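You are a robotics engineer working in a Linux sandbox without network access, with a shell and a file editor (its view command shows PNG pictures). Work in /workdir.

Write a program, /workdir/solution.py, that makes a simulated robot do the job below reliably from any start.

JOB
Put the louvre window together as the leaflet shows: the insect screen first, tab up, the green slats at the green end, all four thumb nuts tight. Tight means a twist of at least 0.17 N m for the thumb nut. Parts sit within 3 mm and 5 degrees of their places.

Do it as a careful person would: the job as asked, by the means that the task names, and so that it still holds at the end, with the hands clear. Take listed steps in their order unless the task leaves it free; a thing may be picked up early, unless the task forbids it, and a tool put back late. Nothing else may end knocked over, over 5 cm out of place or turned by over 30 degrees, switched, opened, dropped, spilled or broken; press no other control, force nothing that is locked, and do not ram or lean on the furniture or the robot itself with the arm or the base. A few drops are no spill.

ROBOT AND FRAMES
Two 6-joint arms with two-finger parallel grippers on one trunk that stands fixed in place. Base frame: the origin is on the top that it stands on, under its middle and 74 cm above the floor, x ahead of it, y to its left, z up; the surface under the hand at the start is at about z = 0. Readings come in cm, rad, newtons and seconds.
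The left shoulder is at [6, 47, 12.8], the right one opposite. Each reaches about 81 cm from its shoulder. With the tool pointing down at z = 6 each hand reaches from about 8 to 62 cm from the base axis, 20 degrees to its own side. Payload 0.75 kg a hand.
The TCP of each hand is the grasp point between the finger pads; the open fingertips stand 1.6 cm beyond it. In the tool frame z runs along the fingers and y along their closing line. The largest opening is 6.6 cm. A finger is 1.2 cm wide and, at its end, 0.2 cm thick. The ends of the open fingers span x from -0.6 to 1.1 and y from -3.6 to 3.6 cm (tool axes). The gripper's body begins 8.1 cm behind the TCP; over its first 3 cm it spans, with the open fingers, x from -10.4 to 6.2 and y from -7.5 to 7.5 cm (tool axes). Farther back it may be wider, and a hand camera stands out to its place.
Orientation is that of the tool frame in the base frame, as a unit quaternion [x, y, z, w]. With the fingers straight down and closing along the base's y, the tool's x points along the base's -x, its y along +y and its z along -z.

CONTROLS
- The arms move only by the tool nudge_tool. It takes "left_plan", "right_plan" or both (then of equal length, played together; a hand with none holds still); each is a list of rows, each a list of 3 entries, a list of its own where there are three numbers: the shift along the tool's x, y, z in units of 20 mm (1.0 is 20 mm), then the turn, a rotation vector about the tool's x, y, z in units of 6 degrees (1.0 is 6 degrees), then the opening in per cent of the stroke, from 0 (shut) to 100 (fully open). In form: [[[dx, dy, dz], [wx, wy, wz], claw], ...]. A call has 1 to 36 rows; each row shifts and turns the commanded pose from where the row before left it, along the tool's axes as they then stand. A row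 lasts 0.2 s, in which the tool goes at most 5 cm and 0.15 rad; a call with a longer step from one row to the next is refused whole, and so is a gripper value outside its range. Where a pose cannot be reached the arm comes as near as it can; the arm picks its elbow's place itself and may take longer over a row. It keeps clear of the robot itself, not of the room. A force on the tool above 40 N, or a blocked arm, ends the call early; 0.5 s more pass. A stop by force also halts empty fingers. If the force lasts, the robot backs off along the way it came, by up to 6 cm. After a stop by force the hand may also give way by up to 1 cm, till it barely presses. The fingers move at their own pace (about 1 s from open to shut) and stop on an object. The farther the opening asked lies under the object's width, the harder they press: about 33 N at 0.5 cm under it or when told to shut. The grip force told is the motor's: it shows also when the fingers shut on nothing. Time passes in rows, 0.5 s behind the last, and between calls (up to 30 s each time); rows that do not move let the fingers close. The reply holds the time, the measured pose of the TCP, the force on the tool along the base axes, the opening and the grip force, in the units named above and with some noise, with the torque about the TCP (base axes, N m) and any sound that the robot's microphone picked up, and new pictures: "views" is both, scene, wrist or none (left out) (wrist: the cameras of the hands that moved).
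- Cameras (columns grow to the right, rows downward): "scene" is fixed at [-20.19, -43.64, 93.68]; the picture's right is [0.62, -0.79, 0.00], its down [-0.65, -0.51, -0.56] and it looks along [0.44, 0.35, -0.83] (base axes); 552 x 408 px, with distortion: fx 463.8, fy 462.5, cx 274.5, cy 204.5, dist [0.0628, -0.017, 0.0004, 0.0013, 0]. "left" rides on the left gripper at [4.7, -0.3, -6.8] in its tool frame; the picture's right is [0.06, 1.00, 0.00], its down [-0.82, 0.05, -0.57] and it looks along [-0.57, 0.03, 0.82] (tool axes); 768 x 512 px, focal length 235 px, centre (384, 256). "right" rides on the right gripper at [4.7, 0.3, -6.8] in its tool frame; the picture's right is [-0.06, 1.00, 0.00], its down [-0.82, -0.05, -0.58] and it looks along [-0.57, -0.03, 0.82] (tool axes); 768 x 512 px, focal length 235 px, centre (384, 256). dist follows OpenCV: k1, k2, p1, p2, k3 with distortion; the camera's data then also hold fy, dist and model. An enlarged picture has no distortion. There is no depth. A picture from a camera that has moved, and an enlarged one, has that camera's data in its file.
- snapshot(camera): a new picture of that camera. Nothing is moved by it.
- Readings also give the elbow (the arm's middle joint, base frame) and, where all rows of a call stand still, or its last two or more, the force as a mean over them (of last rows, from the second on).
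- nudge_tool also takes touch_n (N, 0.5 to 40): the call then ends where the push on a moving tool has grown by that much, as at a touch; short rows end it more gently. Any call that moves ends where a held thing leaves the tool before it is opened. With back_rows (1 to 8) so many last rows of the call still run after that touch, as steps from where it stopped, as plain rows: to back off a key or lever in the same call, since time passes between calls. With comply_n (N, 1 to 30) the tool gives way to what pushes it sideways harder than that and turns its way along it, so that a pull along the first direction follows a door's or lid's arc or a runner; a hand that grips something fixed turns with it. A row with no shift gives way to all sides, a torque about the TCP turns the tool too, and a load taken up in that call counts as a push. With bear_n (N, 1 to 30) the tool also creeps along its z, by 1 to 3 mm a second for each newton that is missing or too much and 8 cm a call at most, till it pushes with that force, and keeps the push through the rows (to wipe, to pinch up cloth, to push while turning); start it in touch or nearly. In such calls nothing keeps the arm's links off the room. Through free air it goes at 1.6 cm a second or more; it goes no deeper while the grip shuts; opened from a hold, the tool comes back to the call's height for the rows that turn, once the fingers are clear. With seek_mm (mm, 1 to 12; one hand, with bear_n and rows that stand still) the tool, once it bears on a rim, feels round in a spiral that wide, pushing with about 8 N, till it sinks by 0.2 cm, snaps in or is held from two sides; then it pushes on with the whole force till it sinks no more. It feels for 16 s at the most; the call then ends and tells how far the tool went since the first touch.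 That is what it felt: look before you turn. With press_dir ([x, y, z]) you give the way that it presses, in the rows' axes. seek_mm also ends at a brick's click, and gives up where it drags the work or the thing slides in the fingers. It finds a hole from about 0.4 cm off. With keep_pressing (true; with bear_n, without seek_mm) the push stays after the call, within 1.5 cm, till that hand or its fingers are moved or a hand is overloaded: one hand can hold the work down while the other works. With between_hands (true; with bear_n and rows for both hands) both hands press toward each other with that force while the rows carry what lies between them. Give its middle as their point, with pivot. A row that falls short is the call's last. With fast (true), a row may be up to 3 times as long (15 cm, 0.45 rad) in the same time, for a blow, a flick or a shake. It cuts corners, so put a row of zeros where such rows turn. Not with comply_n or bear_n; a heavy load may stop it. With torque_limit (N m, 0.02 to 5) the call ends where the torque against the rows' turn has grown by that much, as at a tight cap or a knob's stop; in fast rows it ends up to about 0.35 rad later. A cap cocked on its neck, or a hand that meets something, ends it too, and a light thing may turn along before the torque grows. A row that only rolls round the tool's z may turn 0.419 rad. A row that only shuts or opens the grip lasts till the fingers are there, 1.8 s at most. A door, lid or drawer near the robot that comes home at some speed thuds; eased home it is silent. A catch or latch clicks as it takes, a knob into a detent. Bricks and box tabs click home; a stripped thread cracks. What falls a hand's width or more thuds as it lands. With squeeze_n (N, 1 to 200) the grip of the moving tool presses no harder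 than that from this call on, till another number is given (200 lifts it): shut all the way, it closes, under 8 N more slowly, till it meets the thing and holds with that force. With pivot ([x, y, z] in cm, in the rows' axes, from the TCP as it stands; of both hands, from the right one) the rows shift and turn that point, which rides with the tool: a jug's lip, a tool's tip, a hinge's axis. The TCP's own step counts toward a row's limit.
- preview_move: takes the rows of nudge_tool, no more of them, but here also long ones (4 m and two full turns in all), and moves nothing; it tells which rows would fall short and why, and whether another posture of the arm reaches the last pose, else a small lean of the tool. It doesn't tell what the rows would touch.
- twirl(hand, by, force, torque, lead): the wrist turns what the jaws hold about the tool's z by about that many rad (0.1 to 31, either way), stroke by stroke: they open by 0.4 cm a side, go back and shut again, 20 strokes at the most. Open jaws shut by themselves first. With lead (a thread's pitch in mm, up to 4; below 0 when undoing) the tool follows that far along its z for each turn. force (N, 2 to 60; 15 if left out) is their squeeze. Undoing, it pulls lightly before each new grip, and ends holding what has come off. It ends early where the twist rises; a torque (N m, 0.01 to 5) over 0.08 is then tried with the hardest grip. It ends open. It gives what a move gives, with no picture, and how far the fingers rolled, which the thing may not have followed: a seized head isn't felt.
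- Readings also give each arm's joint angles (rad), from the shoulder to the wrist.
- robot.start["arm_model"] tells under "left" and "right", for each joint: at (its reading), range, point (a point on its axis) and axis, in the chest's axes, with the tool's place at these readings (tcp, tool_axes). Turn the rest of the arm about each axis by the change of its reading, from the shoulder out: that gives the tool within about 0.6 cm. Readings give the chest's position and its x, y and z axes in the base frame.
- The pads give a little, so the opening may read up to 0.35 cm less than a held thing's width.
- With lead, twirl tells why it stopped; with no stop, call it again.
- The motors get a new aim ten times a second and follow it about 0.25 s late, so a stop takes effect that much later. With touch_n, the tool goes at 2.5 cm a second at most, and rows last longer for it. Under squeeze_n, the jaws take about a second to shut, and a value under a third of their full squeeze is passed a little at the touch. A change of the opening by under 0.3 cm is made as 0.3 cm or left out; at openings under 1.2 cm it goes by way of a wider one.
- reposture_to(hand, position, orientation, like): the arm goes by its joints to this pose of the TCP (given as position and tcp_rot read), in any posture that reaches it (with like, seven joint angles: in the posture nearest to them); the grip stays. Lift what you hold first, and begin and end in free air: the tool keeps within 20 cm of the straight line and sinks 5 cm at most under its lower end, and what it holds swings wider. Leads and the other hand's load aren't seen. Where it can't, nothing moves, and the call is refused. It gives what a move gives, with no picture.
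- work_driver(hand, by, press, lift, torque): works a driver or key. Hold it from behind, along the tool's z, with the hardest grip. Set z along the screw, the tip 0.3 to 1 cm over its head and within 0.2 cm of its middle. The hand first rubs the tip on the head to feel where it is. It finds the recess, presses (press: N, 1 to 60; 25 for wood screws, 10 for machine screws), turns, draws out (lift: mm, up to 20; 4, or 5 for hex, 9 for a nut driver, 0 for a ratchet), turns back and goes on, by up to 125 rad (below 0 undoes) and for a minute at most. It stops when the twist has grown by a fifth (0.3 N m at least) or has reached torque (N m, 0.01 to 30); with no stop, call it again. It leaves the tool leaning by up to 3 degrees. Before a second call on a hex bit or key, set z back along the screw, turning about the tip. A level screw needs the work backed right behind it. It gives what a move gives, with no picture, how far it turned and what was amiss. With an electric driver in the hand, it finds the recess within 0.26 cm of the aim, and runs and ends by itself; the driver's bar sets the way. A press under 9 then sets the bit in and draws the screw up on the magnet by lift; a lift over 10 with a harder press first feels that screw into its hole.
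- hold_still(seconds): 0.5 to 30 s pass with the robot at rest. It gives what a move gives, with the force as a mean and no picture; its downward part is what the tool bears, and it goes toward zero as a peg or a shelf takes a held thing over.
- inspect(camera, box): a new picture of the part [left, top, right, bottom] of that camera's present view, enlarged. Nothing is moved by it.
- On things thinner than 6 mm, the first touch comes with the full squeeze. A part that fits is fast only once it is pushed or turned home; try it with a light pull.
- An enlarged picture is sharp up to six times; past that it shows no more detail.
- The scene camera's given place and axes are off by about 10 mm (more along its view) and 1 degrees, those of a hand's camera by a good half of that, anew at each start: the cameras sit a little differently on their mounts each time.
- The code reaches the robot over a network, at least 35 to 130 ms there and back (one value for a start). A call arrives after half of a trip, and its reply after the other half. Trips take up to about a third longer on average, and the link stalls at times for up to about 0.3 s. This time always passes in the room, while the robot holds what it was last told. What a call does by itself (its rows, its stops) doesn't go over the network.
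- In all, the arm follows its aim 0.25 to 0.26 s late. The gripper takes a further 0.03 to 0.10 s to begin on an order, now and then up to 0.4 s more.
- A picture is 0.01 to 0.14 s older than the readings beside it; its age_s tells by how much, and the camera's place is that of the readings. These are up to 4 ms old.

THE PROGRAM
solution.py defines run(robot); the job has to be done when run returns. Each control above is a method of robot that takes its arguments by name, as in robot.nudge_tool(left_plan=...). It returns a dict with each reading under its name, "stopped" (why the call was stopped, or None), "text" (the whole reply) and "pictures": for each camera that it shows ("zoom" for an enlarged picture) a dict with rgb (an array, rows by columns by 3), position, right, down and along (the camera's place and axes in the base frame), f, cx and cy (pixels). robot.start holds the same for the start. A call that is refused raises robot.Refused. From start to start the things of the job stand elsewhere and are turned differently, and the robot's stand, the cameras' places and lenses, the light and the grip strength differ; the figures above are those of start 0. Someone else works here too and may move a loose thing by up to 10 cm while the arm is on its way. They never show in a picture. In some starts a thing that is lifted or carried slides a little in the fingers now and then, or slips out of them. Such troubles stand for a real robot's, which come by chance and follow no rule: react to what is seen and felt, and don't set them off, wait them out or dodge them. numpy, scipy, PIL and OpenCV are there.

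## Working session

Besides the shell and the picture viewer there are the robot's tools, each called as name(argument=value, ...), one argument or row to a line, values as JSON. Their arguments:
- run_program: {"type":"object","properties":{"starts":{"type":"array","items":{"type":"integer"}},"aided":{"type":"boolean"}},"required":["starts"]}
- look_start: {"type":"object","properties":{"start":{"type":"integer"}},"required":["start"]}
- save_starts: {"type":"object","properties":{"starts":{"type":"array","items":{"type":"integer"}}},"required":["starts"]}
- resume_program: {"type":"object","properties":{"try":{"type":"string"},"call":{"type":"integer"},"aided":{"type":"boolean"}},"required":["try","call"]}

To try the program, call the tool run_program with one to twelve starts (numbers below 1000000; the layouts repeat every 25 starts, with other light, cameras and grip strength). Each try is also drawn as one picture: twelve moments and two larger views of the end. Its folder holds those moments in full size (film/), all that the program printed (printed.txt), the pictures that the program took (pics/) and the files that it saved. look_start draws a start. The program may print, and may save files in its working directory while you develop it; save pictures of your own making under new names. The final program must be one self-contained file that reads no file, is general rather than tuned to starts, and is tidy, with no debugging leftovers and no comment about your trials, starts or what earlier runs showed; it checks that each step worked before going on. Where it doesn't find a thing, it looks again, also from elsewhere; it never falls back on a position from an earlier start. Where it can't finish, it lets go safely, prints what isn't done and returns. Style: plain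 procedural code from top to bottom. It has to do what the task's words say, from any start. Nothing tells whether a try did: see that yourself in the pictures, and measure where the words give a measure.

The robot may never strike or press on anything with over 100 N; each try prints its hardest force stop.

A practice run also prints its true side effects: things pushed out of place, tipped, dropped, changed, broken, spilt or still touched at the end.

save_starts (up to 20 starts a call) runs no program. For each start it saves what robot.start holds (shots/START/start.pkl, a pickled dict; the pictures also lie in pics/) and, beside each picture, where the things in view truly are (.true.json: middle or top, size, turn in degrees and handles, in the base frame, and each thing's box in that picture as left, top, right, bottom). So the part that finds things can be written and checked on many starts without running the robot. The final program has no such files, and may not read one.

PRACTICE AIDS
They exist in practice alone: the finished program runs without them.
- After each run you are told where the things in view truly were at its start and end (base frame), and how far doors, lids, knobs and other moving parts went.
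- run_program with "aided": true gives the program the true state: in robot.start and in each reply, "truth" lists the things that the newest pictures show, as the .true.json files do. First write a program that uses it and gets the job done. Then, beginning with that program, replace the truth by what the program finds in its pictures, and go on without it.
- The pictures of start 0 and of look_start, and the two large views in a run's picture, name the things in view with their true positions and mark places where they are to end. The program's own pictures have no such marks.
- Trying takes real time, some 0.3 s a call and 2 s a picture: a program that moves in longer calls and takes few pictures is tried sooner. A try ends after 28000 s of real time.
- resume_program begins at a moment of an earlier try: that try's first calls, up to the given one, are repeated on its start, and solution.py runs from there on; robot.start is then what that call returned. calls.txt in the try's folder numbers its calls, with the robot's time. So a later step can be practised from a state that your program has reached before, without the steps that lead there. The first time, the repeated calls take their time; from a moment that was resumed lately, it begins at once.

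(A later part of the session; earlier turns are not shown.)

run_program(
  starts=[15,90,115,140,165,190,215,226,246,247,248,228],
)

```text
start 15: the program ran to its end; ended at 1582 s after 768 calls; force stops 0; side effects: none; picture: runs/069_start15/film.png
truly, at the start (base frame, cm): louvre frame middle [32.4, -13.3, 4.4], turned -89.0 degrees; insect screen middle [35.4, -34.2, 1.0], turned -88.0 degrees; white slat middle [22.2, 11.1, 3.3], turned -87.0 degrees; white slat middle [30.6, 11.5, 3.3], turned -87.0 degrees; white slat middle [34.8, 11.8, 3.3], turned -87.0 degrees; white slat middle [43.2, 12.2, 3.3], turned -87.0 degrees; green slat middle [26.4, 11.3, 3.3], turned -87.0 degrees; green slat middle [39.0, 12.0, 3.3], turned -87.0 degrees; cover strip middle [31.3, -47.3, 1.6], turned -89.0 degrees; cover strip middle [31.4, -53.5, 1.6], turned -89.0 degrees; thumb nut middle [12.2, 28.2, 0.8], turned 116.0 degrees; thumb nut middle [21.8, 29.6, 0.8], turned -43.0 degrees; thumb nut middle [31.7, 27.7, 0.8], turned -63.0 degrees; slat board middle [32.7, 11.7, 0.9], turned -87.0 degrees; leaflet middle [63.3, -26.2, 13.3], turned -97.0 degrees; corroded impeller middle [26.0, 38.0, 1.2], turned -70.0 degrees
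truly, at the end (base frame, cm): louvre frame middle [24.8, -14.0, 4.4], turned 178.0 degrees; insect screen middle [24.9, -14.1, 1.5], turned 177.0 degrees; white slat middle [24.7, -15.9, 4.8], turned -2.0 degrees; white slat middle [24.8, -12.0, 4.8], turned -2.0 degrees; white slat middle [25.0, -8.1, 4.8], turned -2.0 degrees; white slat middle [25.2, -4.2, 4.8], turned -2.0 degrees; green slat middle [24.4, -23.7, 4.8], turned -2.0 degrees; green slat middle [24.5, -19.8, 4.8], turned -2.0 degrees; cover strip middle [34.3, -14.4, 7.6], turned -3.0 degrees; cover strip middle [15.3, -13.6, 7.6], turned -2.0 degrees; thumb nut middle [15.7, -3.6, 8.8], turned 66.0 degrees; thumb nut middle [14.9, -23.6, 8.8], turned -115.0 degrees; thumb nut middle [34.7, -4.4, 8.8], turned -145.0 degrees; corroded impeller middle [26.0, 38.0, 1.2], turned -70.0 degrees; pump cover middle [24.0, 57.0, 16.6], turned -90.0 degrees; cover nut middle [19.6, 57.0, 16.7], turned -90.0 degrees
A thumb nut is tight, at 0.42 N m.
A thumb nut is tight, at 0.34 N m.
A thumb nut is tight, at 0.36 N m.
A thumb nut is tight, at 0.41 N m.
The louvre window is together.
twists ['0.42', '0.34', '0.36', '0.41'] entered 10 gripped 19 started 4 |  322  665.4 NOTE pass at -7.20 ;  426  875.4 NOTE pass at -7.20 ;  536 1103.0 NOTE retry the nut is no longer where it was ;  561 1151.9 NOTE pass at -7.20 ;  676 1388.8 NOTE pass at -7.20

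start 90: the program ran to its end; ended at 1482 s after 731 calls; force stops 0; side effects: none; picture: runs/069_start90/film.png
truly, at the start (base frame, cm): louvre frame middle [32.4, -13.3, 4.4], turned -89.0 degrees; insect screen middle [35.4, -34.2, 1.0], turned -88.0 degrees; white slat middle [22.2, 11.1, 3.3], turned -87.0 degrees; white slat middle [30.6, 11.5, 3.3], turned -87.0 degrees; white slat middle [34.8, 11.8, 3.3], turned -87.0 degrees; white slat middle [43.2, 12.2, 3.3], turned -87.0 degrees; green slat middle [26.4, 11.3, 3.3], turned -87.0 degrees; green slat middle [39.0, 12.0, 3.3], turned -87.0 degrees; cover strip middle [31.3, -47.3, 1.6], turned -89.0 degrees; cover strip middle [31.4, -53.5, 1.6], turned -89.0 degrees; thumb nut middle [12.2, 28.2, 0.8], turned 116.0 degrees; thumb nut middle [21.8, 29.6, 0.8], turned -43.0 degrees; thumb nut middle [31.7, 27.7, 0.8], turned -63.0 degrees; thumb nut middle [57.0, 28.8, 0.8], turned -72.0 degrees; slat board middle [32.7, 11.7, 0.9], turned -87.0 degrees; corroded impeller middle [26.0, 38.0, 1.2], turned -70.0 degrees
truly, at the end (base frame, cm): louvre frame middle [24.9, -14.2, 4.4], turned 178.0 degrees; insect screen middle [25.0, -14.3, 1.5], turned 178.0 degrees; white slat middle [24.9, -16.1, 4.8], turned -2.0 degrees; white slat middle [24.9, -12.2, 4.8], turned -2.0 degrees; white slat middle [25.2, -8.3, 4.8], turned -2.0 degrees; white slat middle [25.3, -4.4, 4.8], turned -2.0 degrees; green slat middle [24.5, -23.9, 4.8], turned -2.0 degrees; green slat middle [24.7, -20.0, 4.8], turned -2.0 degrees; cover strip middle [15.5, -13.7, 7.6], turned -2.0 degrees; cover strip middle [34.3, -14.5, 7.6], turned -2.0 degrees; thumb nut middle [15.8, -3.8, 8.8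], turned 70.0 degrees; thumb nut middle [15.0, -23.8, 8.8], turned -113.0 degrees; thumb nut middle [34.8, -4.6, 8.8], turned -157.0 degrees; thumb nut middle [34.0, -24.6, 8.8], turned -170.0 degrees; cover nut middle [27.7, 52.3, 16.7], turned -90.0 degrees; corroded impeller middle [26.0, 38.0, 1.2], turned -70.0 degrees
A thumb nut is tight, at 0.35 N m.
A thumb nut is tight, at 0.31 N m.
A thumb nut is tight, at 0.37 N m.
A thumb nut is tight, at 0.35 N m.
The louvre window is together.
twists ['0.35', '0.31', '0.37', '0.35'] entered 10 gripped 19 started 4 |  325  655.3 NOTE pass at -7.20 ;  432  866.2 NOTE pass at -7.20 ;  537 1079.9 NOTE pass at -7.20 ;  645 1298.9 NOTE pass at -7.20

start 115: the program ran to its end; ended at 1547 s after 749 calls; force stops 0; side effects: none; picture: runs/069_start115/film.png
truly, at the start (base frame, cm): louvre frame middle [32.4, -13.3, 4.4], turned -89.0 degrees; insect screen middle [35.4, -34.2, 1.0], turned -88.0 degrees; white slat middle [22.2, 11.1, 3.3], turned -87.0 degrees; white slat middle [30.6, 11.5, 3.3], turned -87.0 degrees; white slat middle [34.8, 11.8, 3.3], turned -87.0 degrees; white slat middle [43.2, 12.3, 3.3], turned -87.0 degrees; green slat middle [26.4, 11.3, 3.3], turned -87.0 degrees; green slat middle [39.0, 12.0, 3.3], turned -87.0 degrees; cover strip middle [31.3, -47.3, 1.6], turned -89.0 degrees; cover strip middle [31.4, -53.5, 1.6], turned -89.0 degrees; thumb nut middle [12.2, 28.2, 0.8], turned 116.0 degrees; thumb nut middle [21.8, 29.6, 0.8], turned -43.0 degrees; thumb nut middle [31.7, 27.7, 0.8], turned -63.0 degrees; thumb nut middle [57.0, 28.9, 0.8], turned -72.0 degrees; slat board middle [32.7, 11.7, 0.9], turned -87.0 degrees; leaflet middle [63.3, -26.2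, 13.3], turned -97.0 degrees
truly, at the end (base frame, cm): louvre frame middle [24.7, -13.2, 4.4], turned -175.0 degrees; insect screen middle [24.8, -13.3, 1.5], turned -175.0 degrees; white slat middle [24.8, -15.1, 4.8], turned 5.0 degrees; white slat middle [24.4, -11.2, 4.8], turned 5.0 degrees; white slat middle [24.1, -7.3, 4.8], turned 5.0 degrees; white slat middle [23.7, -3.5, 4.8], turned 5.0 degrees; green slat middle [25.5, -22.9, 4.8], turned 5.0 degrees; green slat middle [25.1, -19.0, 4.8], turned 5.0 degrees; cover strip middle [34.0, -12.3, 7.6], turned 5.0 degrees; cover strip middle [15.3, -14.1, 7.6], turned 5.0 degrees; thumb nut middle [14.3, -4.1, 8.8], turned 83.0 degrees; thumb nut middle [16.1, -24.0, 8.8], turned -92.0 degrees; thumb nut middle [33.2, -2.4, 8.8], turned -128.0 degrees; thumb nut middle [35.1, -22.3, 8.8], turned -150.0 degrees; cover nut middle [27.7, 52.3, 16.7], turned -90.0 degrees; corroded impeller middle [26.0, 38.0, 1.2], turned -70.0 degrees
A thumb nut is tight, at 0.32 N m.
A thumb nut is tight, at 0.33 N m.
A thumb nut is tight, at 0.30 N m.
A thumb nut is tight, at 0.33 N m.
The louvre window is together.
twists ['0.32', '0.33', '0.30', '0.33'] entered 10 gripped 19 started 4 |  321  669.2 NOTE pass at -7.20 ;  448  917.6 NOTE pass at -7.20 ;  552 1134.3 NOTE pass at -7.20 ;  656 1351.7 NOTE pass at -7.20

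start 140: the program ran to its end; ended at 1486 s after 726 calls; force stops 0; side effects: none; picture: runs/069_start140/film.png
truly, at the start (base frame, cm): louvre frame middle [32.4, -13.3, 4.4], turned -89.0 degrees; insect screen middle [35.4, -34.2, 1.0], turned -88.0 degrees; white slat middle [22.2, 11.1, 3.3], turned -87.0 degrees; white slat middle [30.6, 11.5, 3.3], turned -87.0 degrees; white slat middle [34.8, 11.8, 3.3], turned -87.0 degrees; white slat middle [43.2, 12.3, 3.3], turned -87.0 degrees; green slat middle [26.4, 11.3, 3.3], turned -87.0 degrees; green slat middle [39.0, 12.0, 3.3], turned -87.0 degrees; cover strip middle [31.3, -47.3, 1.6], turned -89.0 degrees; cover strip middle [31.4, -53.5, 1.6], turned -89.0 degrees; thumb nut middle [12.2, 28.2, 0.8], turned 116.0 degrees; thumb nut middle [21.8, 29.6, 0.8], turned -43.0 degrees; thumb nut middle [31.7, 27.7, 0.8], turned -63.0 degrees; thumb nut middle [57.0, 28.9, 0.8], turned -72.0 degrees; slat board middle [32.7, 11.7, 0.9], turned -87.0 degrees; leaflet middle [63.3, -26.2, 13.3], turned -97.0 degrees
truly, at the end (base frame, cm): louvre frame middle [25.0, -12.7, 4.4], turned -177.0 degrees; insect screen middle [25.1, -12.9, 1.5], turned -177.0 degrees; white slat middle [25.0, -14.6, 4.8], turned 3.0 degrees; white slat middle [24.8, -10.8, 4.8], turned 3.0 degrees; white slat middle [24.6, -6.9, 4.8], turned 3.0 degrees; white slat middle [24.5, -3.0, 4.8], turned 3.0 degrees; green slat middle [25.4, -22.4, 4.8], turned 3.0 degrees; green slat middle [25.2, -18.5, 4.8], turned 3.0 degrees; cover strip middle [34.4, -12.2, 7.6], turned 3.0 degrees; cover strip middle [15.5, -13.1, 7.6], turned 3.0 degrees; thumb nut middle [15.0, -3.2, 8.8], turned 84.0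 degrees; thumb nut middle [16.0, -23.2, 8.8], turned -98.0 degrees; thumb nut middle [34.0, -2.3, 8.8], turned -116.0 degrees; thumb nut middle [35.0, -22.2, 8.8], turned -151.0 degrees; corroded impeller middle [26.0, 38.0, 1.2], turned -70.0 degrees; pump cover middle [24.0, 57.0, 16.6], turned -90.0 degrees
A thumb nut is tight, at 0.37 N m.
A thumb nut is tight, at 0.30 N m.
A thumb nut is tight, at 0.32 N m.
A thumb nut is tight, at 0.31 N m.
The louvre window is together.
twists ['0.37', '0.30', '0.32', '0.31'] entered 10 gripped 19 started 4 |  123  268.1 NOTE slid slat [-0.44 -0.00 -0.36] [0.05 6.01 0.29] ;  321  654.2 NOTE pass at -7.20 ;  432  875.3 NOTE pass at -7.20 ;  534 1083.2 NOTE pass at -7.20 ;  637 1295.0 NOTE pass at -7.20

start 165: the program ran to its end; ended at 1495 s after 736 calls; force stops 0; side effects: none; picture: runs/069_start165/film.png
truly, at the start (base frame, cm): louvre frame middle [32.4, -13.3, 4.4], turned -89.0 degrees; insect screen middle [35.4, -34.2, 1.0], turned -88.0 degrees; white slat middle [22.2, 11.1, 3.3], turned -87.0 degrees; white slat middle [30.6, 11.5, 3.3], turned -87.0 degrees; white slat middle [34.8, 11.8, 3.3], turned -87.0 degrees; white slat middle [43.2, 12.3, 3.3], turned -87.0 degrees; green slat middle [26.4, 11.3, 3.3], turned -87.0 degrees; green slat middle [39.0, 12.0, 3.3], turned -87.0 degrees; cover strip middle [31.3, -47.3, 1.6], turned -89.0 degrees; cover strip middle [31.4, -53.5, 1.6], turned -89.0 degrees; thumb nut middle [12.2, 28.2, 0.8], turned 116.0 degrees; thumb nut middle [21.8, 29.6, 0.8], turned -43.0 degrees; thumb nut middle [31.7, 27.7, 0.8], turned -63.0 degrees; thumb nut middle [57.0, 28.9, 0.8], turned -72.0 degrees; slat board middle [32.7, 11.7, 0.9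], turned -87.0 degrees; leaflet middle [63.3, -26.2, 13.3], turned -97.0 degrees
truly, at the end (base frame, cm): louvre frame middle [24.9, -14.2, 4.4], turned 175.0 degrees; insect screen middle [25.0, -14.3, 1.5], turned 175.0 degrees; white slat middle [24.7, -16.0, 4.8], turned -5.0 degrees; white slat middle [25.1, -12.2, 4.8], turned -5.0 degrees; white slat middle [25.4, -8.3, 4.8], turned -5.0 degrees; white slat middle [25.7, -4.4, 4.8], turned -5.0 degrees; green slat middle [24.1, -23.8, 4.8], turned -5.0 degrees; green slat middle [24.3, -19.9, 4.8], turned -5.0 degrees; cover strip middle [34.4, -14.8, 7.6], turned -5.0 degrees; cover strip middle [15.4, -13.3, 7.6], turned -5.0 degrees; thumb nut middle [16.2, -3.4, 8.8], turned 64.0 degrees; thumb nut middle [14.6, -23.3, 8.8], turned -118.0 degrees; thumb nut middle [35.2, -5.0, 8.8], turned -143.0 degrees; thumb nut middle [33.5, -24.9, 8.8], turned -159.0 degrees; cover nut middle [27.7, 52.3, 16.7], turned -90.0 degrees; corroded impeller middle [26.0, 38.0, 1.2], turned -70.0 degrees
A thumb nut is tight, at 0.42 N m.
A thumb nut is tight, at 0.36 N m.
A thumb nut is tight, at 0.35 N m.
A thumb nut is tight, at 0.37 N m.
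The louvre window is together.
twists ['0.42', '0.36', '0.35', '0.37'] entered 10 gripped 19 started 4 |  146  313.0 NOTE slid slat [-0.29 -0.01 -1.27] [0.03 3.78 0.11] ;  269  553.0 NOTE slid strip [0.09 0.08 0.13] [14.27 -0.13 -0.19] ;  323  654.2 NOTE pass at -7.20 ;  429  866.8 NOTE pass at -7.20 ;  538 1085.4 NOTE pass at -7.20 ;  645 1303.4 NOTE pass at -7.20

start 190: the program ran to its end; ended at 1580 s after 741 calls; force stops 0; side effects: none; picture: runs/069_start190/film.png
truly, at the start (base frame, cm): louvre frame middle [32.4, -13.3, 4.4], turned -89.0 degrees; insect screen middle [35.4, -34.2, 1.0], turned -88.0 degrees; white slat middle [22.2, 11.1, 3.3], turned -87.0 degrees; white slat middle [30.6, 11.5, 3.3], turned -87.0 degrees; white slat middle [34.8, 11.8, 3.3], turned -87.0 degrees; white slat middle [43.2, 12.2, 3.3], turned -87.0 degrees; green slat middle [26.4, 11.3, 3.3], turned -87.0 degrees; green slat middle [39.0, 12.0, 3.3], turned -87.0 degrees; cover strip middle [31.3, -47.3, 1.6], turned -89.0 degrees; cover strip middle [31.4, -53.5, 1.6], turned -89.0 degrees; thumb nut middle [12.2, 28.2, 0.8], turned 116.0 degrees; thumb nut middle [21.8, 29.6, 0.8], turned -43.0 degrees; thumb nut middle [31.7, 27.7, 0.8], turned -63.0 degrees; thumb nut middle [57.0, 28.8, 0.8], turned -72.0 degrees; slat board middle [32.7, 11.7, 0.9], turned -87.0 degrees; leaflet middle [63.3, -26.2, 13.3], turned -97.0 degrees
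truly, at the end (base frame, cm): louvre frame middle [25.0, -14.0, 4.4], turned 177.0 degrees; insect screen middle [25.1, -14.1, 1.5], turned 177.0 degrees; white slat middle [24.9, -15.9, 4.8], turned -3.0 degrees; white slat middle [25.1, -12.0, 4.8], turned -3.0 degrees; white slat middle [25.3, -8.1, 4.8], turned -3.0 degrees; white slat middle [25.5, -4.2, 4.8], turned -3.0 degrees; green slat middle [24.5, -23.7, 4.8], turned -3.0 degrees; green slat middle [24.6, -19.8, 4.8], turned -3.0 degrees; cover strip middle [34.4, -14.4, 7.6], turned -3.0 degrees; cover strip middle [15.6, -13.4, 7.6], turned -3.0 degrees; thumb nut middle [16.0, -3.5, 8.8], turned 71.0 degrees; thumb nut middle [15.0, -23.5, 8.8], turned -115.0 degrees; thumb nut middle [35.0, -4.5, 8.8], turned -140.0 degrees; thumb nut middle [34.0, -24.4, 8.8], turned -165.0 degrees; cover nut middle [27.7, 52.3, 16.7], turned -90.0 degrees; corroded impeller middle [26.0, 38.0, 1.2], turned -70.0 degrees
A thumb nut is tight, at 0.31 N m.
A thumb nut is tight, at 0.40 N m.
A thumb nut is tight, at 0.31 N m.
A thumb nut is tight, at 0.30 N m.
The louvre window is together.
twists ['0.31', '0.40', '0.31', '0.30'] entered 10 gripped 19 started 4 |  326  692.6 NOTE pass at -7.20 ;  436  924.7 NOTE pass at -7.20 ;  542 1150.0 NOTE pass at -7.20 ;  647 1374.7 NOTE pass at -7.20

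start 215: the program ran to its end; ended at 1523 s after 746 calls; force stops 0; side effects: none; picture: runs/069_start215/film.png
truly, at the start (base frame, cm): louvre frame middle [32.4, -13.3, 4.4], turned -89.0 degrees; insect screen middle [35.4, -34.2, 1.0], turned -88.0 degrees; white slat middle [22.2, 11.1, 3.3], turned -87.0 degrees; white slat middle [30.6, 11.5, 3.3], turned -87.0 degrees; white slat middle [34.8, 11.8, 3.3], turned -87.0 degrees; white slat middle [43.2, 12.3, 3.3], turned -87.0 degrees; green slat middle [26.4, 11.3, 3.3], turned -87.0 degrees; green slat middle [39.0, 12.0, 3.3], turned -87.0 degrees; cover strip middle [31.3, -47.3, 1.6], turned -89.0 degrees; cover strip middle [31.4, -53.5, 1.6], turned -89.0 degrees; thumb nut middle [12.2, 28.2, 0.8], turned 116.0 degrees; thumb nut middle [21.8, 29.6, 0.8], turned -43.0 degrees; thumb nut middle [31.7, 27.7, 0.8], turned -63.0 degrees; thumb nut middle [57.0, 28.9, 0.8], turned -72.0 degrees; slat board middle [32.7, 11.7, 0.9], turned -87.0 degrees; leaflet middle [63.3, -26.2, 13.3], turned -97.0 degrees
truly, at the end (base frame, cm): louvre frame middle [25.0, -13.9, 4.4], turned 176.0 degrees; insect screen middle [25.1, -14.1, 1.5], turned 176.0 degrees; white slat middle [24.7, -15.8, 4.8], turned -4.0 degrees; white slat middle [25.0, -11.9, 4.8], turned -4.0 degrees; white slat middle [25.3, -8.0, 4.8], turned -4.0 degrees; white slat middle [25.7, -4.1, 4.8], turned -4.0 degrees; green slat middle [24.3, -23.6, 4.8], turned -4.0 degrees; green slat middle [24.6, -19.7, 4.8], turned -4.0 degrees; cover strip middle [34.4, -14.5, 7.6], turned -4.0 degrees; cover strip middle [15.5, -13.2, 7.6], turned -4.0 degrees; thumb nut middle [16.1, -3.3, 8.8], turned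 71.0 degrees; thumb nut middle [14.8, -23.3, 8.8], turned -116.0 degrees; thumb nut middle [35.1, -4.6, 8.8], turned -148.0 degrees; corroded impeller middle [26.0, 38.0, 1.2], turned -70.0 degrees; pump cover middle [24.0, 57.0, 16.6], turned -90.0 degrees; cover nut middle [19.6, 57.0, 16.7], turned -90.0 degrees
A thumb nut is tight, at 0.41 N m.
A thumb nut is tight, at 0.40 N m.
A thumb nut is tight, at 0.31 N m.
A thumb nut is tight, at 0.30 N m.
The louvre window is together.
twists ['0.41', '0.40', '0.31', '0.30'] entered 10 gripped 19 started 5 |  319  650.6 NOTE pass at -7.20 ;  437  882.8 NOTE pass at -7.20 ;  546 1103.7 NOTE pass at -7.20 ;  655 1328.1 NOTE pass at -7.20

start 226: the program ran to its end; ended at 1481 s after 711 calls; force stops 0; side effects: none; picture: runs/069_start226/film.png
truly, at the start (base frame, cm): louvre frame middle [33.7, -9.2, 4.4], turned -89.0 degrees; insect screen middle [34.5, -31.8, 1.0], turned -81.0 degrees; white slat middle [23.2, 14.4, 3.3], turned -86.0 degrees; white slat middle [31.6, 15.1, 3.3], turned -86.0 degrees; white slat middle [35.8, 15.4, 3.3], turned -86.0 degrees; white slat middle [44.2, 16.0, 3.3], turned -86.0 degrees; green slat middle [27.4, 14.8, 3.3], turned -86.0 degrees; green slat middle [40.0, 15.7, 3.3], turned -86.0 degrees; cover strip middle [31.5, -46.7, 1.6], turned -93.0 degrees; cover strip middle [31.1, -52.9, 1.6], turned -93.0 degrees; thumb nut middle [13.2, 24.4, 0.8], turned 21.0 degrees; thumb nut middle [19.7, 30.6, 0.8], turned -66.0 degrees; thumb nut middle [35.1, 35.7, 0.8], turned -108.0 degrees; thumb nut middle [35.1, 30.8, 0.8], turned -73.0 degrees; slat board middle [33.7, 15.2, 0.9], turned -86.0 degrees; leaflet middle [65.6, -19.4, 13.3],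 turned -105.0 degrees
truly, at the end (base frame, cm): louvre frame middle [24.9, -12.2, 4.4], turned 176.0 degrees; insect screen middle [25.0, -12.4, 1.5], turned 176.0 degrees; white slat middle [24.8, -14.1, 4.8], turned -4.0 degrees; white slat middle [25.0, -10.2, 4.8], turned -4.0 degrees; white slat middle [25.2, -6.4, 4.8], turned -4.0 degrees; white slat middle [25.6, -2.5, 4.8], turned -4.0 degrees; green slat middle [24.2, -21.9, 4.8], turned -4.0 degrees; green slat middle [24.5, -18.0, 4.8], turned -4.0 degrees; cover strip middle [34.3, -12.7, 7.6], turned -4.0 degrees; cover strip middle [15.5, -11.5, 7.6], turned -4.0 degrees; thumb nut middle [16.0, -1.7, 8.8], turned -26.0 degrees; thumb nut middle [33.7, -22.8, 8.8], turned -138.0 degrees; thumb nut middle [14.8, -21.6, 8.8], turned 155.0 degrees; thumb nut middle [35.0, -2.9, 8.8], turned -134.0 degrees; cover nut middle [27.7, 57.3, 16.7], turned -90.0 degrees; corroded impeller middle [26.0, 43.0, 1.2], turned -70.0 degrees
A thumb nut is tight, at 0.38 N m.
A thumb nut is tight, at 0.30 N m.
A thumb nut is tight, at 0.39 N m.
A thumb nut is tight, at 0.32 N m.
The louvre window is together.
twists ['0.38', '0.30', '0.39', '0.32'] entered 10 gripped 18 started 5 |  307  635.6 NOTE pass at -4 ;  420  865.8 NOTE pass at -4 ;  519 1074.4 NOTE pass at -4 ;  624 1290.1 NOTE pass at -4

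start 246: the program ran to its end; ended at 1621 s after 760 calls; force stops 0; side effects: none; picture: runs/069_start246/film.png
truly, at the start (base frame, cm): louvre frame middle [32.3, -8.5, 4.4], turned -87.0 degrees; insect screen middle [34.8, -30.4, 1.0], turned -93.0 degrees; white slat middle [19.9, 15.7, 3.3], turned -89.0 degrees; white slat middle [28.3, 15.8, 3.3], turned -89.0 degrees; white slat middle [32.5, 15.9, 3.3], turned -89.0 degrees; white slat middle [40.9, 15.9, 3.3], turned -89.0 degrees; green slat middle [24.1, 15.8, 3.3], turned -89.0 degrees; green slat middle [36.7, 15.9, 3.3], turned -89.0 degrees; cover strip middle [33.1, -44.6, 1.6], turned -97.0 degrees; cover strip middle [32.4, -50.7, 1.6], turned -97.0 degrees; thumb nut middle [15.5, 37.7, 0.8], turned 156.0 degrees; thumb nut middle [24.3, 29.6, 0.8], turned -28.0 degrees; thumb nut middle [34.6, 33.8, 0.8], turned -65.0 degrees; thumb nut middle [48.6, 35.5, 0.8], turned -71.0 degrees; slat board middle [30.4, 15.8, 0.9], turned -89.0 degrees; leaflet middle [64.0, -22.3, 13.3], turned -78.0 degrees
truly, at the end (base frame, cm): louvre frame middle [25.4, -11.8, 4.4], turned 176.0 degrees; insect screen middle [25.5, -12.0, 1.5], turned 176.0 degrees; white slat middle [25.3, -13.7, 4.8], turned -4.0 degrees; white slat middle [25.5, -9.8, 4.8], turned -4.0 degrees; white slat middle [25.8, -5.9, 4.8], turned -4.0 degrees; white slat middle [26.0, -2.0, 4.8], turned -4.0 degrees; green slat middle [24.8, -21.5, 4.8], turned -4.0 degrees; green slat middle [25.0, -17.6, 4.8], turned -4.0 degrees; cover strip middle [16.0, -11.1, 7.6], turned -4.0 degrees; cover strip middle [34.8, -12.4, 7.6], turned -4.0 degrees; thumb nut middle [16.6, -1.2, 8.8], turned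 138.0 degrees; thumb nut middle [15.2, -21.1, 8.8], turned -105.0 degrees; thumb nut middle [35.6, -2.5, 8.8], turned 178.0 degrees; thumb nut middle [34.2, -22.5, 8.8], turned -179.0 degrees; cover nut middle [27.7, 57.3, 16.7], turned -90.0 degrees; strip rest middle [32.8, -47.6, 0.6], turned -97.0 degrees
A thumb nut is tight, at 0.45 N m.
A thumb nut is tight, at 0.34 N m.
A thumb nut is tight, at 0.34 N m.
A thumb nut is tight, at 0.41 N m.
The louvre window is together.
twists ['0.45', '0.34', '0.34', '0.41'] entered 10 gripped 19 started 6 |  313  668.9 NOTE pass at -4 ;  425  908.2 NOTE pass at -4 ;  526 1120.1 NOTE pass at -4 ;  649 1383.7 NOTE to the board [16.62 37.08] -8.00 0 ;  672 1426.5 NOTE pass at -4

start 247: the program ran to its end; ended at 1359 s after 658 calls; force stops 0; side effects: none; picture: runs/069_start247/film.png
truly, at the start (base frame, cm): louvre frame middle [31.7, -3.4, 4.4], turned 89.0 degrees; insect screen middle [34.4, -28.5, 1.0], turned -91.0 degrees; white slat middle [13.5, 20.7, 3.3], turned -87.0 degrees; white slat middle [21.9, 21.1, 3.3], turned -87.0 degrees; white slat middle [26.1, 21.3, 3.3], turned -87.0 degrees; white slat middle [34.5, 21.7, 3.3], turned -87.0 degrees; green slat middle [17.7, 20.9, 3.3], turned -87.0 degrees; green slat middle [30.3, 21.5, 3.3], turned -87.0 degrees; cover strip middle [38.6, -42.2, 1.6], turned -97.0 degrees; cover strip middle [37.9, -48.4, 1.6], turned -97.0 degrees; thumb nut middle [22.9, 39.3, 0.8], turned -10.0 degrees; thumb nut middle [32.3, 40.9, 0.8], turned -96.0 degrees; thumb nut middle [27.6, 39.3, 0.8], turned -113.0 degrees; thumb nut middle [54.1, 36.4, 0.8], turned -131.0 degrees; slat board middle [24.0, 21.2, 0.9], turned -87.0 degrees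; leaflet middle [64.8, -11.4, 13.3], turned -95.0 degrees
truly, at the end (base frame, cm): louvre frame middle [24.4, -3.9, 4.4], turned 174.0 degrees; insect screen middle [24.3, -3.8, 1.5], turned -5.0 degrees; white slat middle [24.3, -5.8, 4.8], turned -6.0 degrees; white slat middle [24.6, -1.9, 4.8], turned -6.0 degrees; white slat middle [24.9, 1.9, 4.8], turned -6.0 degrees; white slat middle [25.4, 5.8, 4.8], turned -6.0 degrees; green slat middle [23.4, -13.6, 4.8], turned -6.0 degrees; green slat middle [23.8, -9.7, 4.8], turned -6.0 degrees; cover strip middle [33.8, -4.8, 7.6], turned -5.0 degrees; cover strip middle [15.1, -2.9, 7.6], turned -6.0 degrees; thumb nut middle [14.0, -13.0, 8.8], turned -103.0 degrees; thumb nut middle [32.9, -14.8, 8.8], turned 157.0 degrees; thumb nut middle [34.8, 5.1, 8.8], turned 143.0 degrees; thumb nut middle [15.9, 6.9, 8.8], turned 126.0 degrees; corroded impeller middle [26.0, 48.0, 1.2], turned -70.0 degrees; slat board middle [24.0, 21.2, 0.9], turned -87.0 degrees
A thumb nut is tight, at 0.40 N m.
A thumb nut is tight, at 0.32 N m.
A thumb nut is tight, at 0.36 N m.
A thumb nut is tight, at 0.33 N m.
The louvre window is together.
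twists ['0.40', '0.32', '0.36', '0.33'] entered 10 gripped 16 started 4 |  177  372.6 NOTE slid slat [-0.34 0.01 -0.41] [0.11 5.32 -0.18] ;  382  784.6 NOTE pass at -4 ;  484  992.2 NOTE pass at -4

start 248: the program ran to its end; ended at 1516 s after 721 calls; force stops 0; side effects: none; picture: runs/069_start248/film.png
truly, at the start (base frame, cm): louvre frame middle [37.0, -3.0, 4.4], turned -94.0 degrees; insect screen middle [29.4, -26.0, 1.0], turned -99.0 degrees; white slat middle [12.4, 22.7, 3.3], turned -94.0 degrees; white slat middle [20.8, 22.2, 3.3], turned -94.0 degrees; white slat middle [25.0, 21.9, 3.3], turned -94.0 degrees; white slat middle [33.4, 21.3, 3.3], turned -94.0 degrees; green slat middle [16.6, 22.4, 3.3], turned -94.0 degrees; green slat middle [29.2, 21.6, 3.3], turned -94.0 degrees; cover strip middle [29.6, -40.8, 1.6], turned -82.0 degrees; cover strip middle [30.5, -46.9, 1.6], turned -82.0 degrees; thumb nut middle [17.5, 37.6, 0.8], turned -150.0 degrees; thumb nut middle [39.3, 37.4, 0.8], turned 53.0 degrees; thumb nut middle [23.2, 38.4, 0.8], turned -112.0 degrees; thumb nut middle [38.0, 43.4, 0.8], turned 40.0 degrees; slat board middle [22.9, 22.0, 0.9], turned -94.0 degrees; leaflet middle [64.1, -10.4, 13.3], turned -89.0 degrees
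truly, at the end (base frame, cm): louvre frame middle [25.6, -4.9, 4.4], turned -179.0 degrees; insect screen middle [25.7, -5.0, 1.5], turned -179.0 degrees; white slat middle [25.6, -6.8, 4.8], turned 1.0 degrees; white slat middle [25.5, -2.9, 4.8], turned 1.0 degrees; white slat middle [25.5, 1.0, 4.8], turned 1.0 degrees; white slat middle [25.4, 4.9, 4.8], turned 1.0 degrees; green slat middle [25.8, -14.6, 4.8], turned 1.0 degrees; green slat middle [25.8, -10.7, 4.8], turned 1.0 degrees; cover strip middle [35.1, -4.6, 7.6], turned 1.0 degrees; cover strip middle [16.0, -5.0, 7.6], turned 1.0 degrees; thumb nut middle [16.3, -15.1, 8.8], turned -154.0 degrees; thumb nut middle [35.3, -14.7, 8.8], turned -37.0 degrees; thumb nut middle [34.9, 5.3, 8.8], turned 172.0 degrees; thumb nut middle [15.9, 4.9, 8.8], turned -71.0 degrees; strip rest middle [30.0, -43.8, 0.6], turned -82.0 degrees; corroded impeller middle [26.0, 48.0, 1.2], turned -70.0 degrees
A thumb nut is tight, at 0.31 N m.
A thumb nut is tight, at 0.31 N m.
A thumb nut is tight, at 0.33 N m.
A thumb nut is tight, at 0.44 N m.
The louvre window is together.
twists ['0.31', '0.31', '0.33', '0.44'] entered 10 gripped 18 started 4 |  219  462.3 STOP left stopped in row 5 (left hand): the held thing left the tool; the commanded pose ;  220  463.8 NOTE lost slat [33.16 23.33 13.36] from [33.00 21.10 0.50] ;  220  463.8 NOTE retry the slat slipped out of the fingers ;  241  506.2 NOTE located slat (0.94 135) [32.83 21.46 3.92] [-63.81 74.02 -68.98] ;  283  599.2 NOTE slid strip [0.15 0.01 0.26] [0.04 -6.26 0.09] ;  425  890.1 NOTE to the board [17.34 37.48] -8.00 0 ;  425  890.1 STOP left stopped in row 23 (left hand): the held thing left the tool; the commanded pos ;  426  895.3 NOTE lost nut [22.57 21.90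 5.79] from [17.34 37.48 -0.05] ;  426  895.3 NOTE retry the nut slipped out of the fingers ;  451  940.1 NOTE pass at -4 ;  552 1148.8 NOTE pass at -4

start 228: the program ran to its end; ended at 1416 s after 666 calls; force stops 0; side effects: none; picture: runs/069_start228/film.png
truly, at the start (base frame, cm): louvre frame middle [30.5, -7.6, 4.4], turned -82.0 degrees; insect screen middle [36.0, -31.2, 1.0], turned -96.0 degrees; white slat middle [16.2, 17.2, 3.3], turned -91.0 degrees; white slat middle [24.6, 17.1, 3.3], turned -91.0 degrees; white slat middle [28.8, 17.0, 3.3], turned -91.0 degrees; white slat middle [37.2, 16.9, 3.3], turned -91.0 degrees; green slat middle [20.4, 17.1, 3.3], turned -91.0 degrees; green slat middle [33.0, 17.0, 3.3], turned -91.0 degrees; cover strip middle [32.4, -45.8, 1.6], turned -97.0 degrees; cover strip middle [31.6, -51.9, 1.6], turned -97.0 degrees; thumb nut middle [7.9, 23.5, 0.8], turned 39.0 degrees; thumb nut middle [31.7, 35.0, 0.8], turned -99.0 degrees; thumb nut middle [32.0, 29.8, 0.8], turned -82.0 degrees; thumb nut middle [38.5, 34.0, 0.8], turned -167.0 degrees; slat board middle [26.7, 17.1, 0.9], turned -91.0 degrees; leaflet middle [64.0, -17.1, 13.3], turned -93.0 degrees
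truly, at the end (base frame, cm): louvre frame middle [25.0, -9.0, 4.4], turned 178.0 degrees; insect screen middle [25.2, -9.1, 1.5], turned 178.0 degrees; white slat middle [25.0, -10.9, 4.8], turned -2.0 degrees; white slat middle [25.1, -7.0, 4.8], turned -2.0 degrees; white slat middle [25.3, -3.1, 4.8], turned -2.0 degrees; white slat middle [25.4, 0.8, 4.8], turned -2.0 degrees; green slat middle [24.6, -18.6, 4.8], turned -2.0 degrees; green slat middle [24.8, -14.8, 4.8], turned -2.0 degrees; cover strip middle [34.5, -9.2, 7.6], turned -2.0 degrees; cover strip middle [15.6, -8.5, 7.6], turned -3.0 degrees; thumb nut middle [15.9, 1.4, 8.8], turned 16.0 degrees; thumb nut middle [15.1, -18.6, 8.8], turned 171.0 degrees; thumb nut middle [34.9, 0.7, 8.8], turned -133.0 degrees; corroded impeller middle [26.0, 43.0, 1.2], turned -70.0 degrees; strip rest middle [32.0, -48.8, 0.6], turned -97.0 degrees; pump cover middle [24.0, 62.0, 16.6], turned -90.0 degrees
A thumb nut is tight, at 0.45 N m.
A thumb nut is tight, at 0.32 N m.
A thumb nut is tight, at 0.39 N m.
A thumb nut is tight, at 0.39 N m.
The louvre window is together.
twists ['0.45', '0.32', '0.39', '0.39'] entered 10 gripped 16 started 4 |  387  818.3 NOTE pass at -4 ;  486 1025.6 NOTE pass at -4
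```

```bash
cd /workdir && for s in 15 90 115 140 165 190 215 226 246 247 248 228; do echo "== $s"; grep -E "turned|gripped frame" runs/069_start$s/log.txt | cut -c1-170;  grep reached runs/069_start$s/log.txt | sed -n 2p; done
```

```text
== 15
  83  189.9 gripped frame [0.02 0.08 -0.03]
  92  211.2 turned [25.02 -15.20] -92.40 goal [25.00 -13.94] -90.00
  98  222.9 gripped frame [0.02 0.09 0.05]
 106  236.5 turned [25.08 -13.28] -92.47 goal [24.99 -12.90] -92.34
 129  288.8 reached [0.04 0.07 -0.03]
== 90
  87  194.2 gripped frame [0.02 -0.04 -0.02]
  96  214.8 turned [25.03 -14.88] -93.17 goal [25.00 -13.90] -90.00
 102  226.3 gripped frame [0.04 0.20 -0.06]
 110  239.5 turned [25.09 -13.28] -93.36 goal [24.95 -12.95] -93.33
 132  289.1 reached [-0.01 0.05 0.03]
== 115
  83  187.9 gripped frame [0.02 0.11 0.06]
  92  209.0 turned [25.04 -14.11] -85.92 goal [25.00 -13.88] -90.00
  98  220.5 gripped frame [0.03 0.08 -0.01]
 106  233.7 turned [25.04 -12.27] -85.29 goal [25.05 -11.95] -86.05
 128  285.2 reached [-0.04 0.10 0.06]
== 140
  85  189.6 gripped frame [0.06 0.08 -0.02]
  94  210.3 turned [25.05 -14.38] -87.03 goal [25.00 -13.86] -90.00
 100  221.4 gripped frame [-0.02 0.16 0.00]
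 108  234.4 turned [25.09 -12.27] -86.76 goal [24.97 -11.79] -86.99
 130  283.6 reached [-0.03 0.09 -0.05]
== 165
  84  188.7 gripped frame [-0.05 0.15 0.01]
  93  209.4 turned [25.12 -14.98] -92.38 goal [25.00 -13.82] -90.00
  99  220.7 gripped frame [0.07 0.10 -0.05]
 107  233.7 turned [25.10 -13.06] -92.63 goal [25.07 -12.75] -92.39
 129  282.0 reached [-0.02 0.09 0.02]
== 190
  83  192.6 gripped frame [0.02 0.06 0.07]
  92  214.2 turned [25.10 -14.93] -92.18 goal [25.00 -13.87] -90.00
  98  226.0 gripped frame [0.09 -0.01 -0.02]
 106  240.1 turned [25.14 -13.32] -92.18 goal [25.00 -12.83] -92.25
 129  293.3 reached [-0.07 0.02 -0.05]
== 215
  85  190.8 gripped frame [-0.09 0.13 -0.01]
  94  211.5 turned [25.04 -15.37] -93.08 goal [25.00 -13.79] -90.00
 100  222.9 gripped frame [0.12 0.08 -0.04]
 108  236.3 turned [25.10 -13.41] -92.85 goal [25.16 -12.84] -93.15
 130  286.6 reached [-0.05 0.09 -0.01]
== 226
  86  192.7 gripped frame [0.09 -0.07 -0.11]
  95  214.2 turned [24.92 -11.33] -92.70 goal [25.00 -10.36] -90.00
 117  264.1 reached [-0.01 0.15 -0.07]
== 246
  83  192.6 gripped frame [0.07 0.04 -0.04]
  92  214.5 turned [25.31 -11.13] -93.02 goal [25.00 -9.83] -90.00
 115  268.1 reached [-0.04 0.11 0.02]
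== 247
  84  185.5 gripped frame [0.04 -0.12 0.01]
  93  207.4 turned [25.74 -3.90] -95.23 goal [25.00 -4.10] -90.00
 114  254.2 reached [0.00 0.06 -0.04]
== 248
  83  184.2 gripped frame [0.08 -0.14 -0.00]
  92  206.1 turned [25.48 -5.49] -91.92 goal [25.00 -4.00] -90.00
 113  254.4 reached [0.03 0.00 -0.00]
== 228
  84  190.3 gripped frame [-0.03 -0.07 0.05]
  93  211.7 turned [25.13 -9.15] -92.00 goal [25.00 -8.02] -90.00
 116  265.1 reached [-0.13 0.11 0.01]
```

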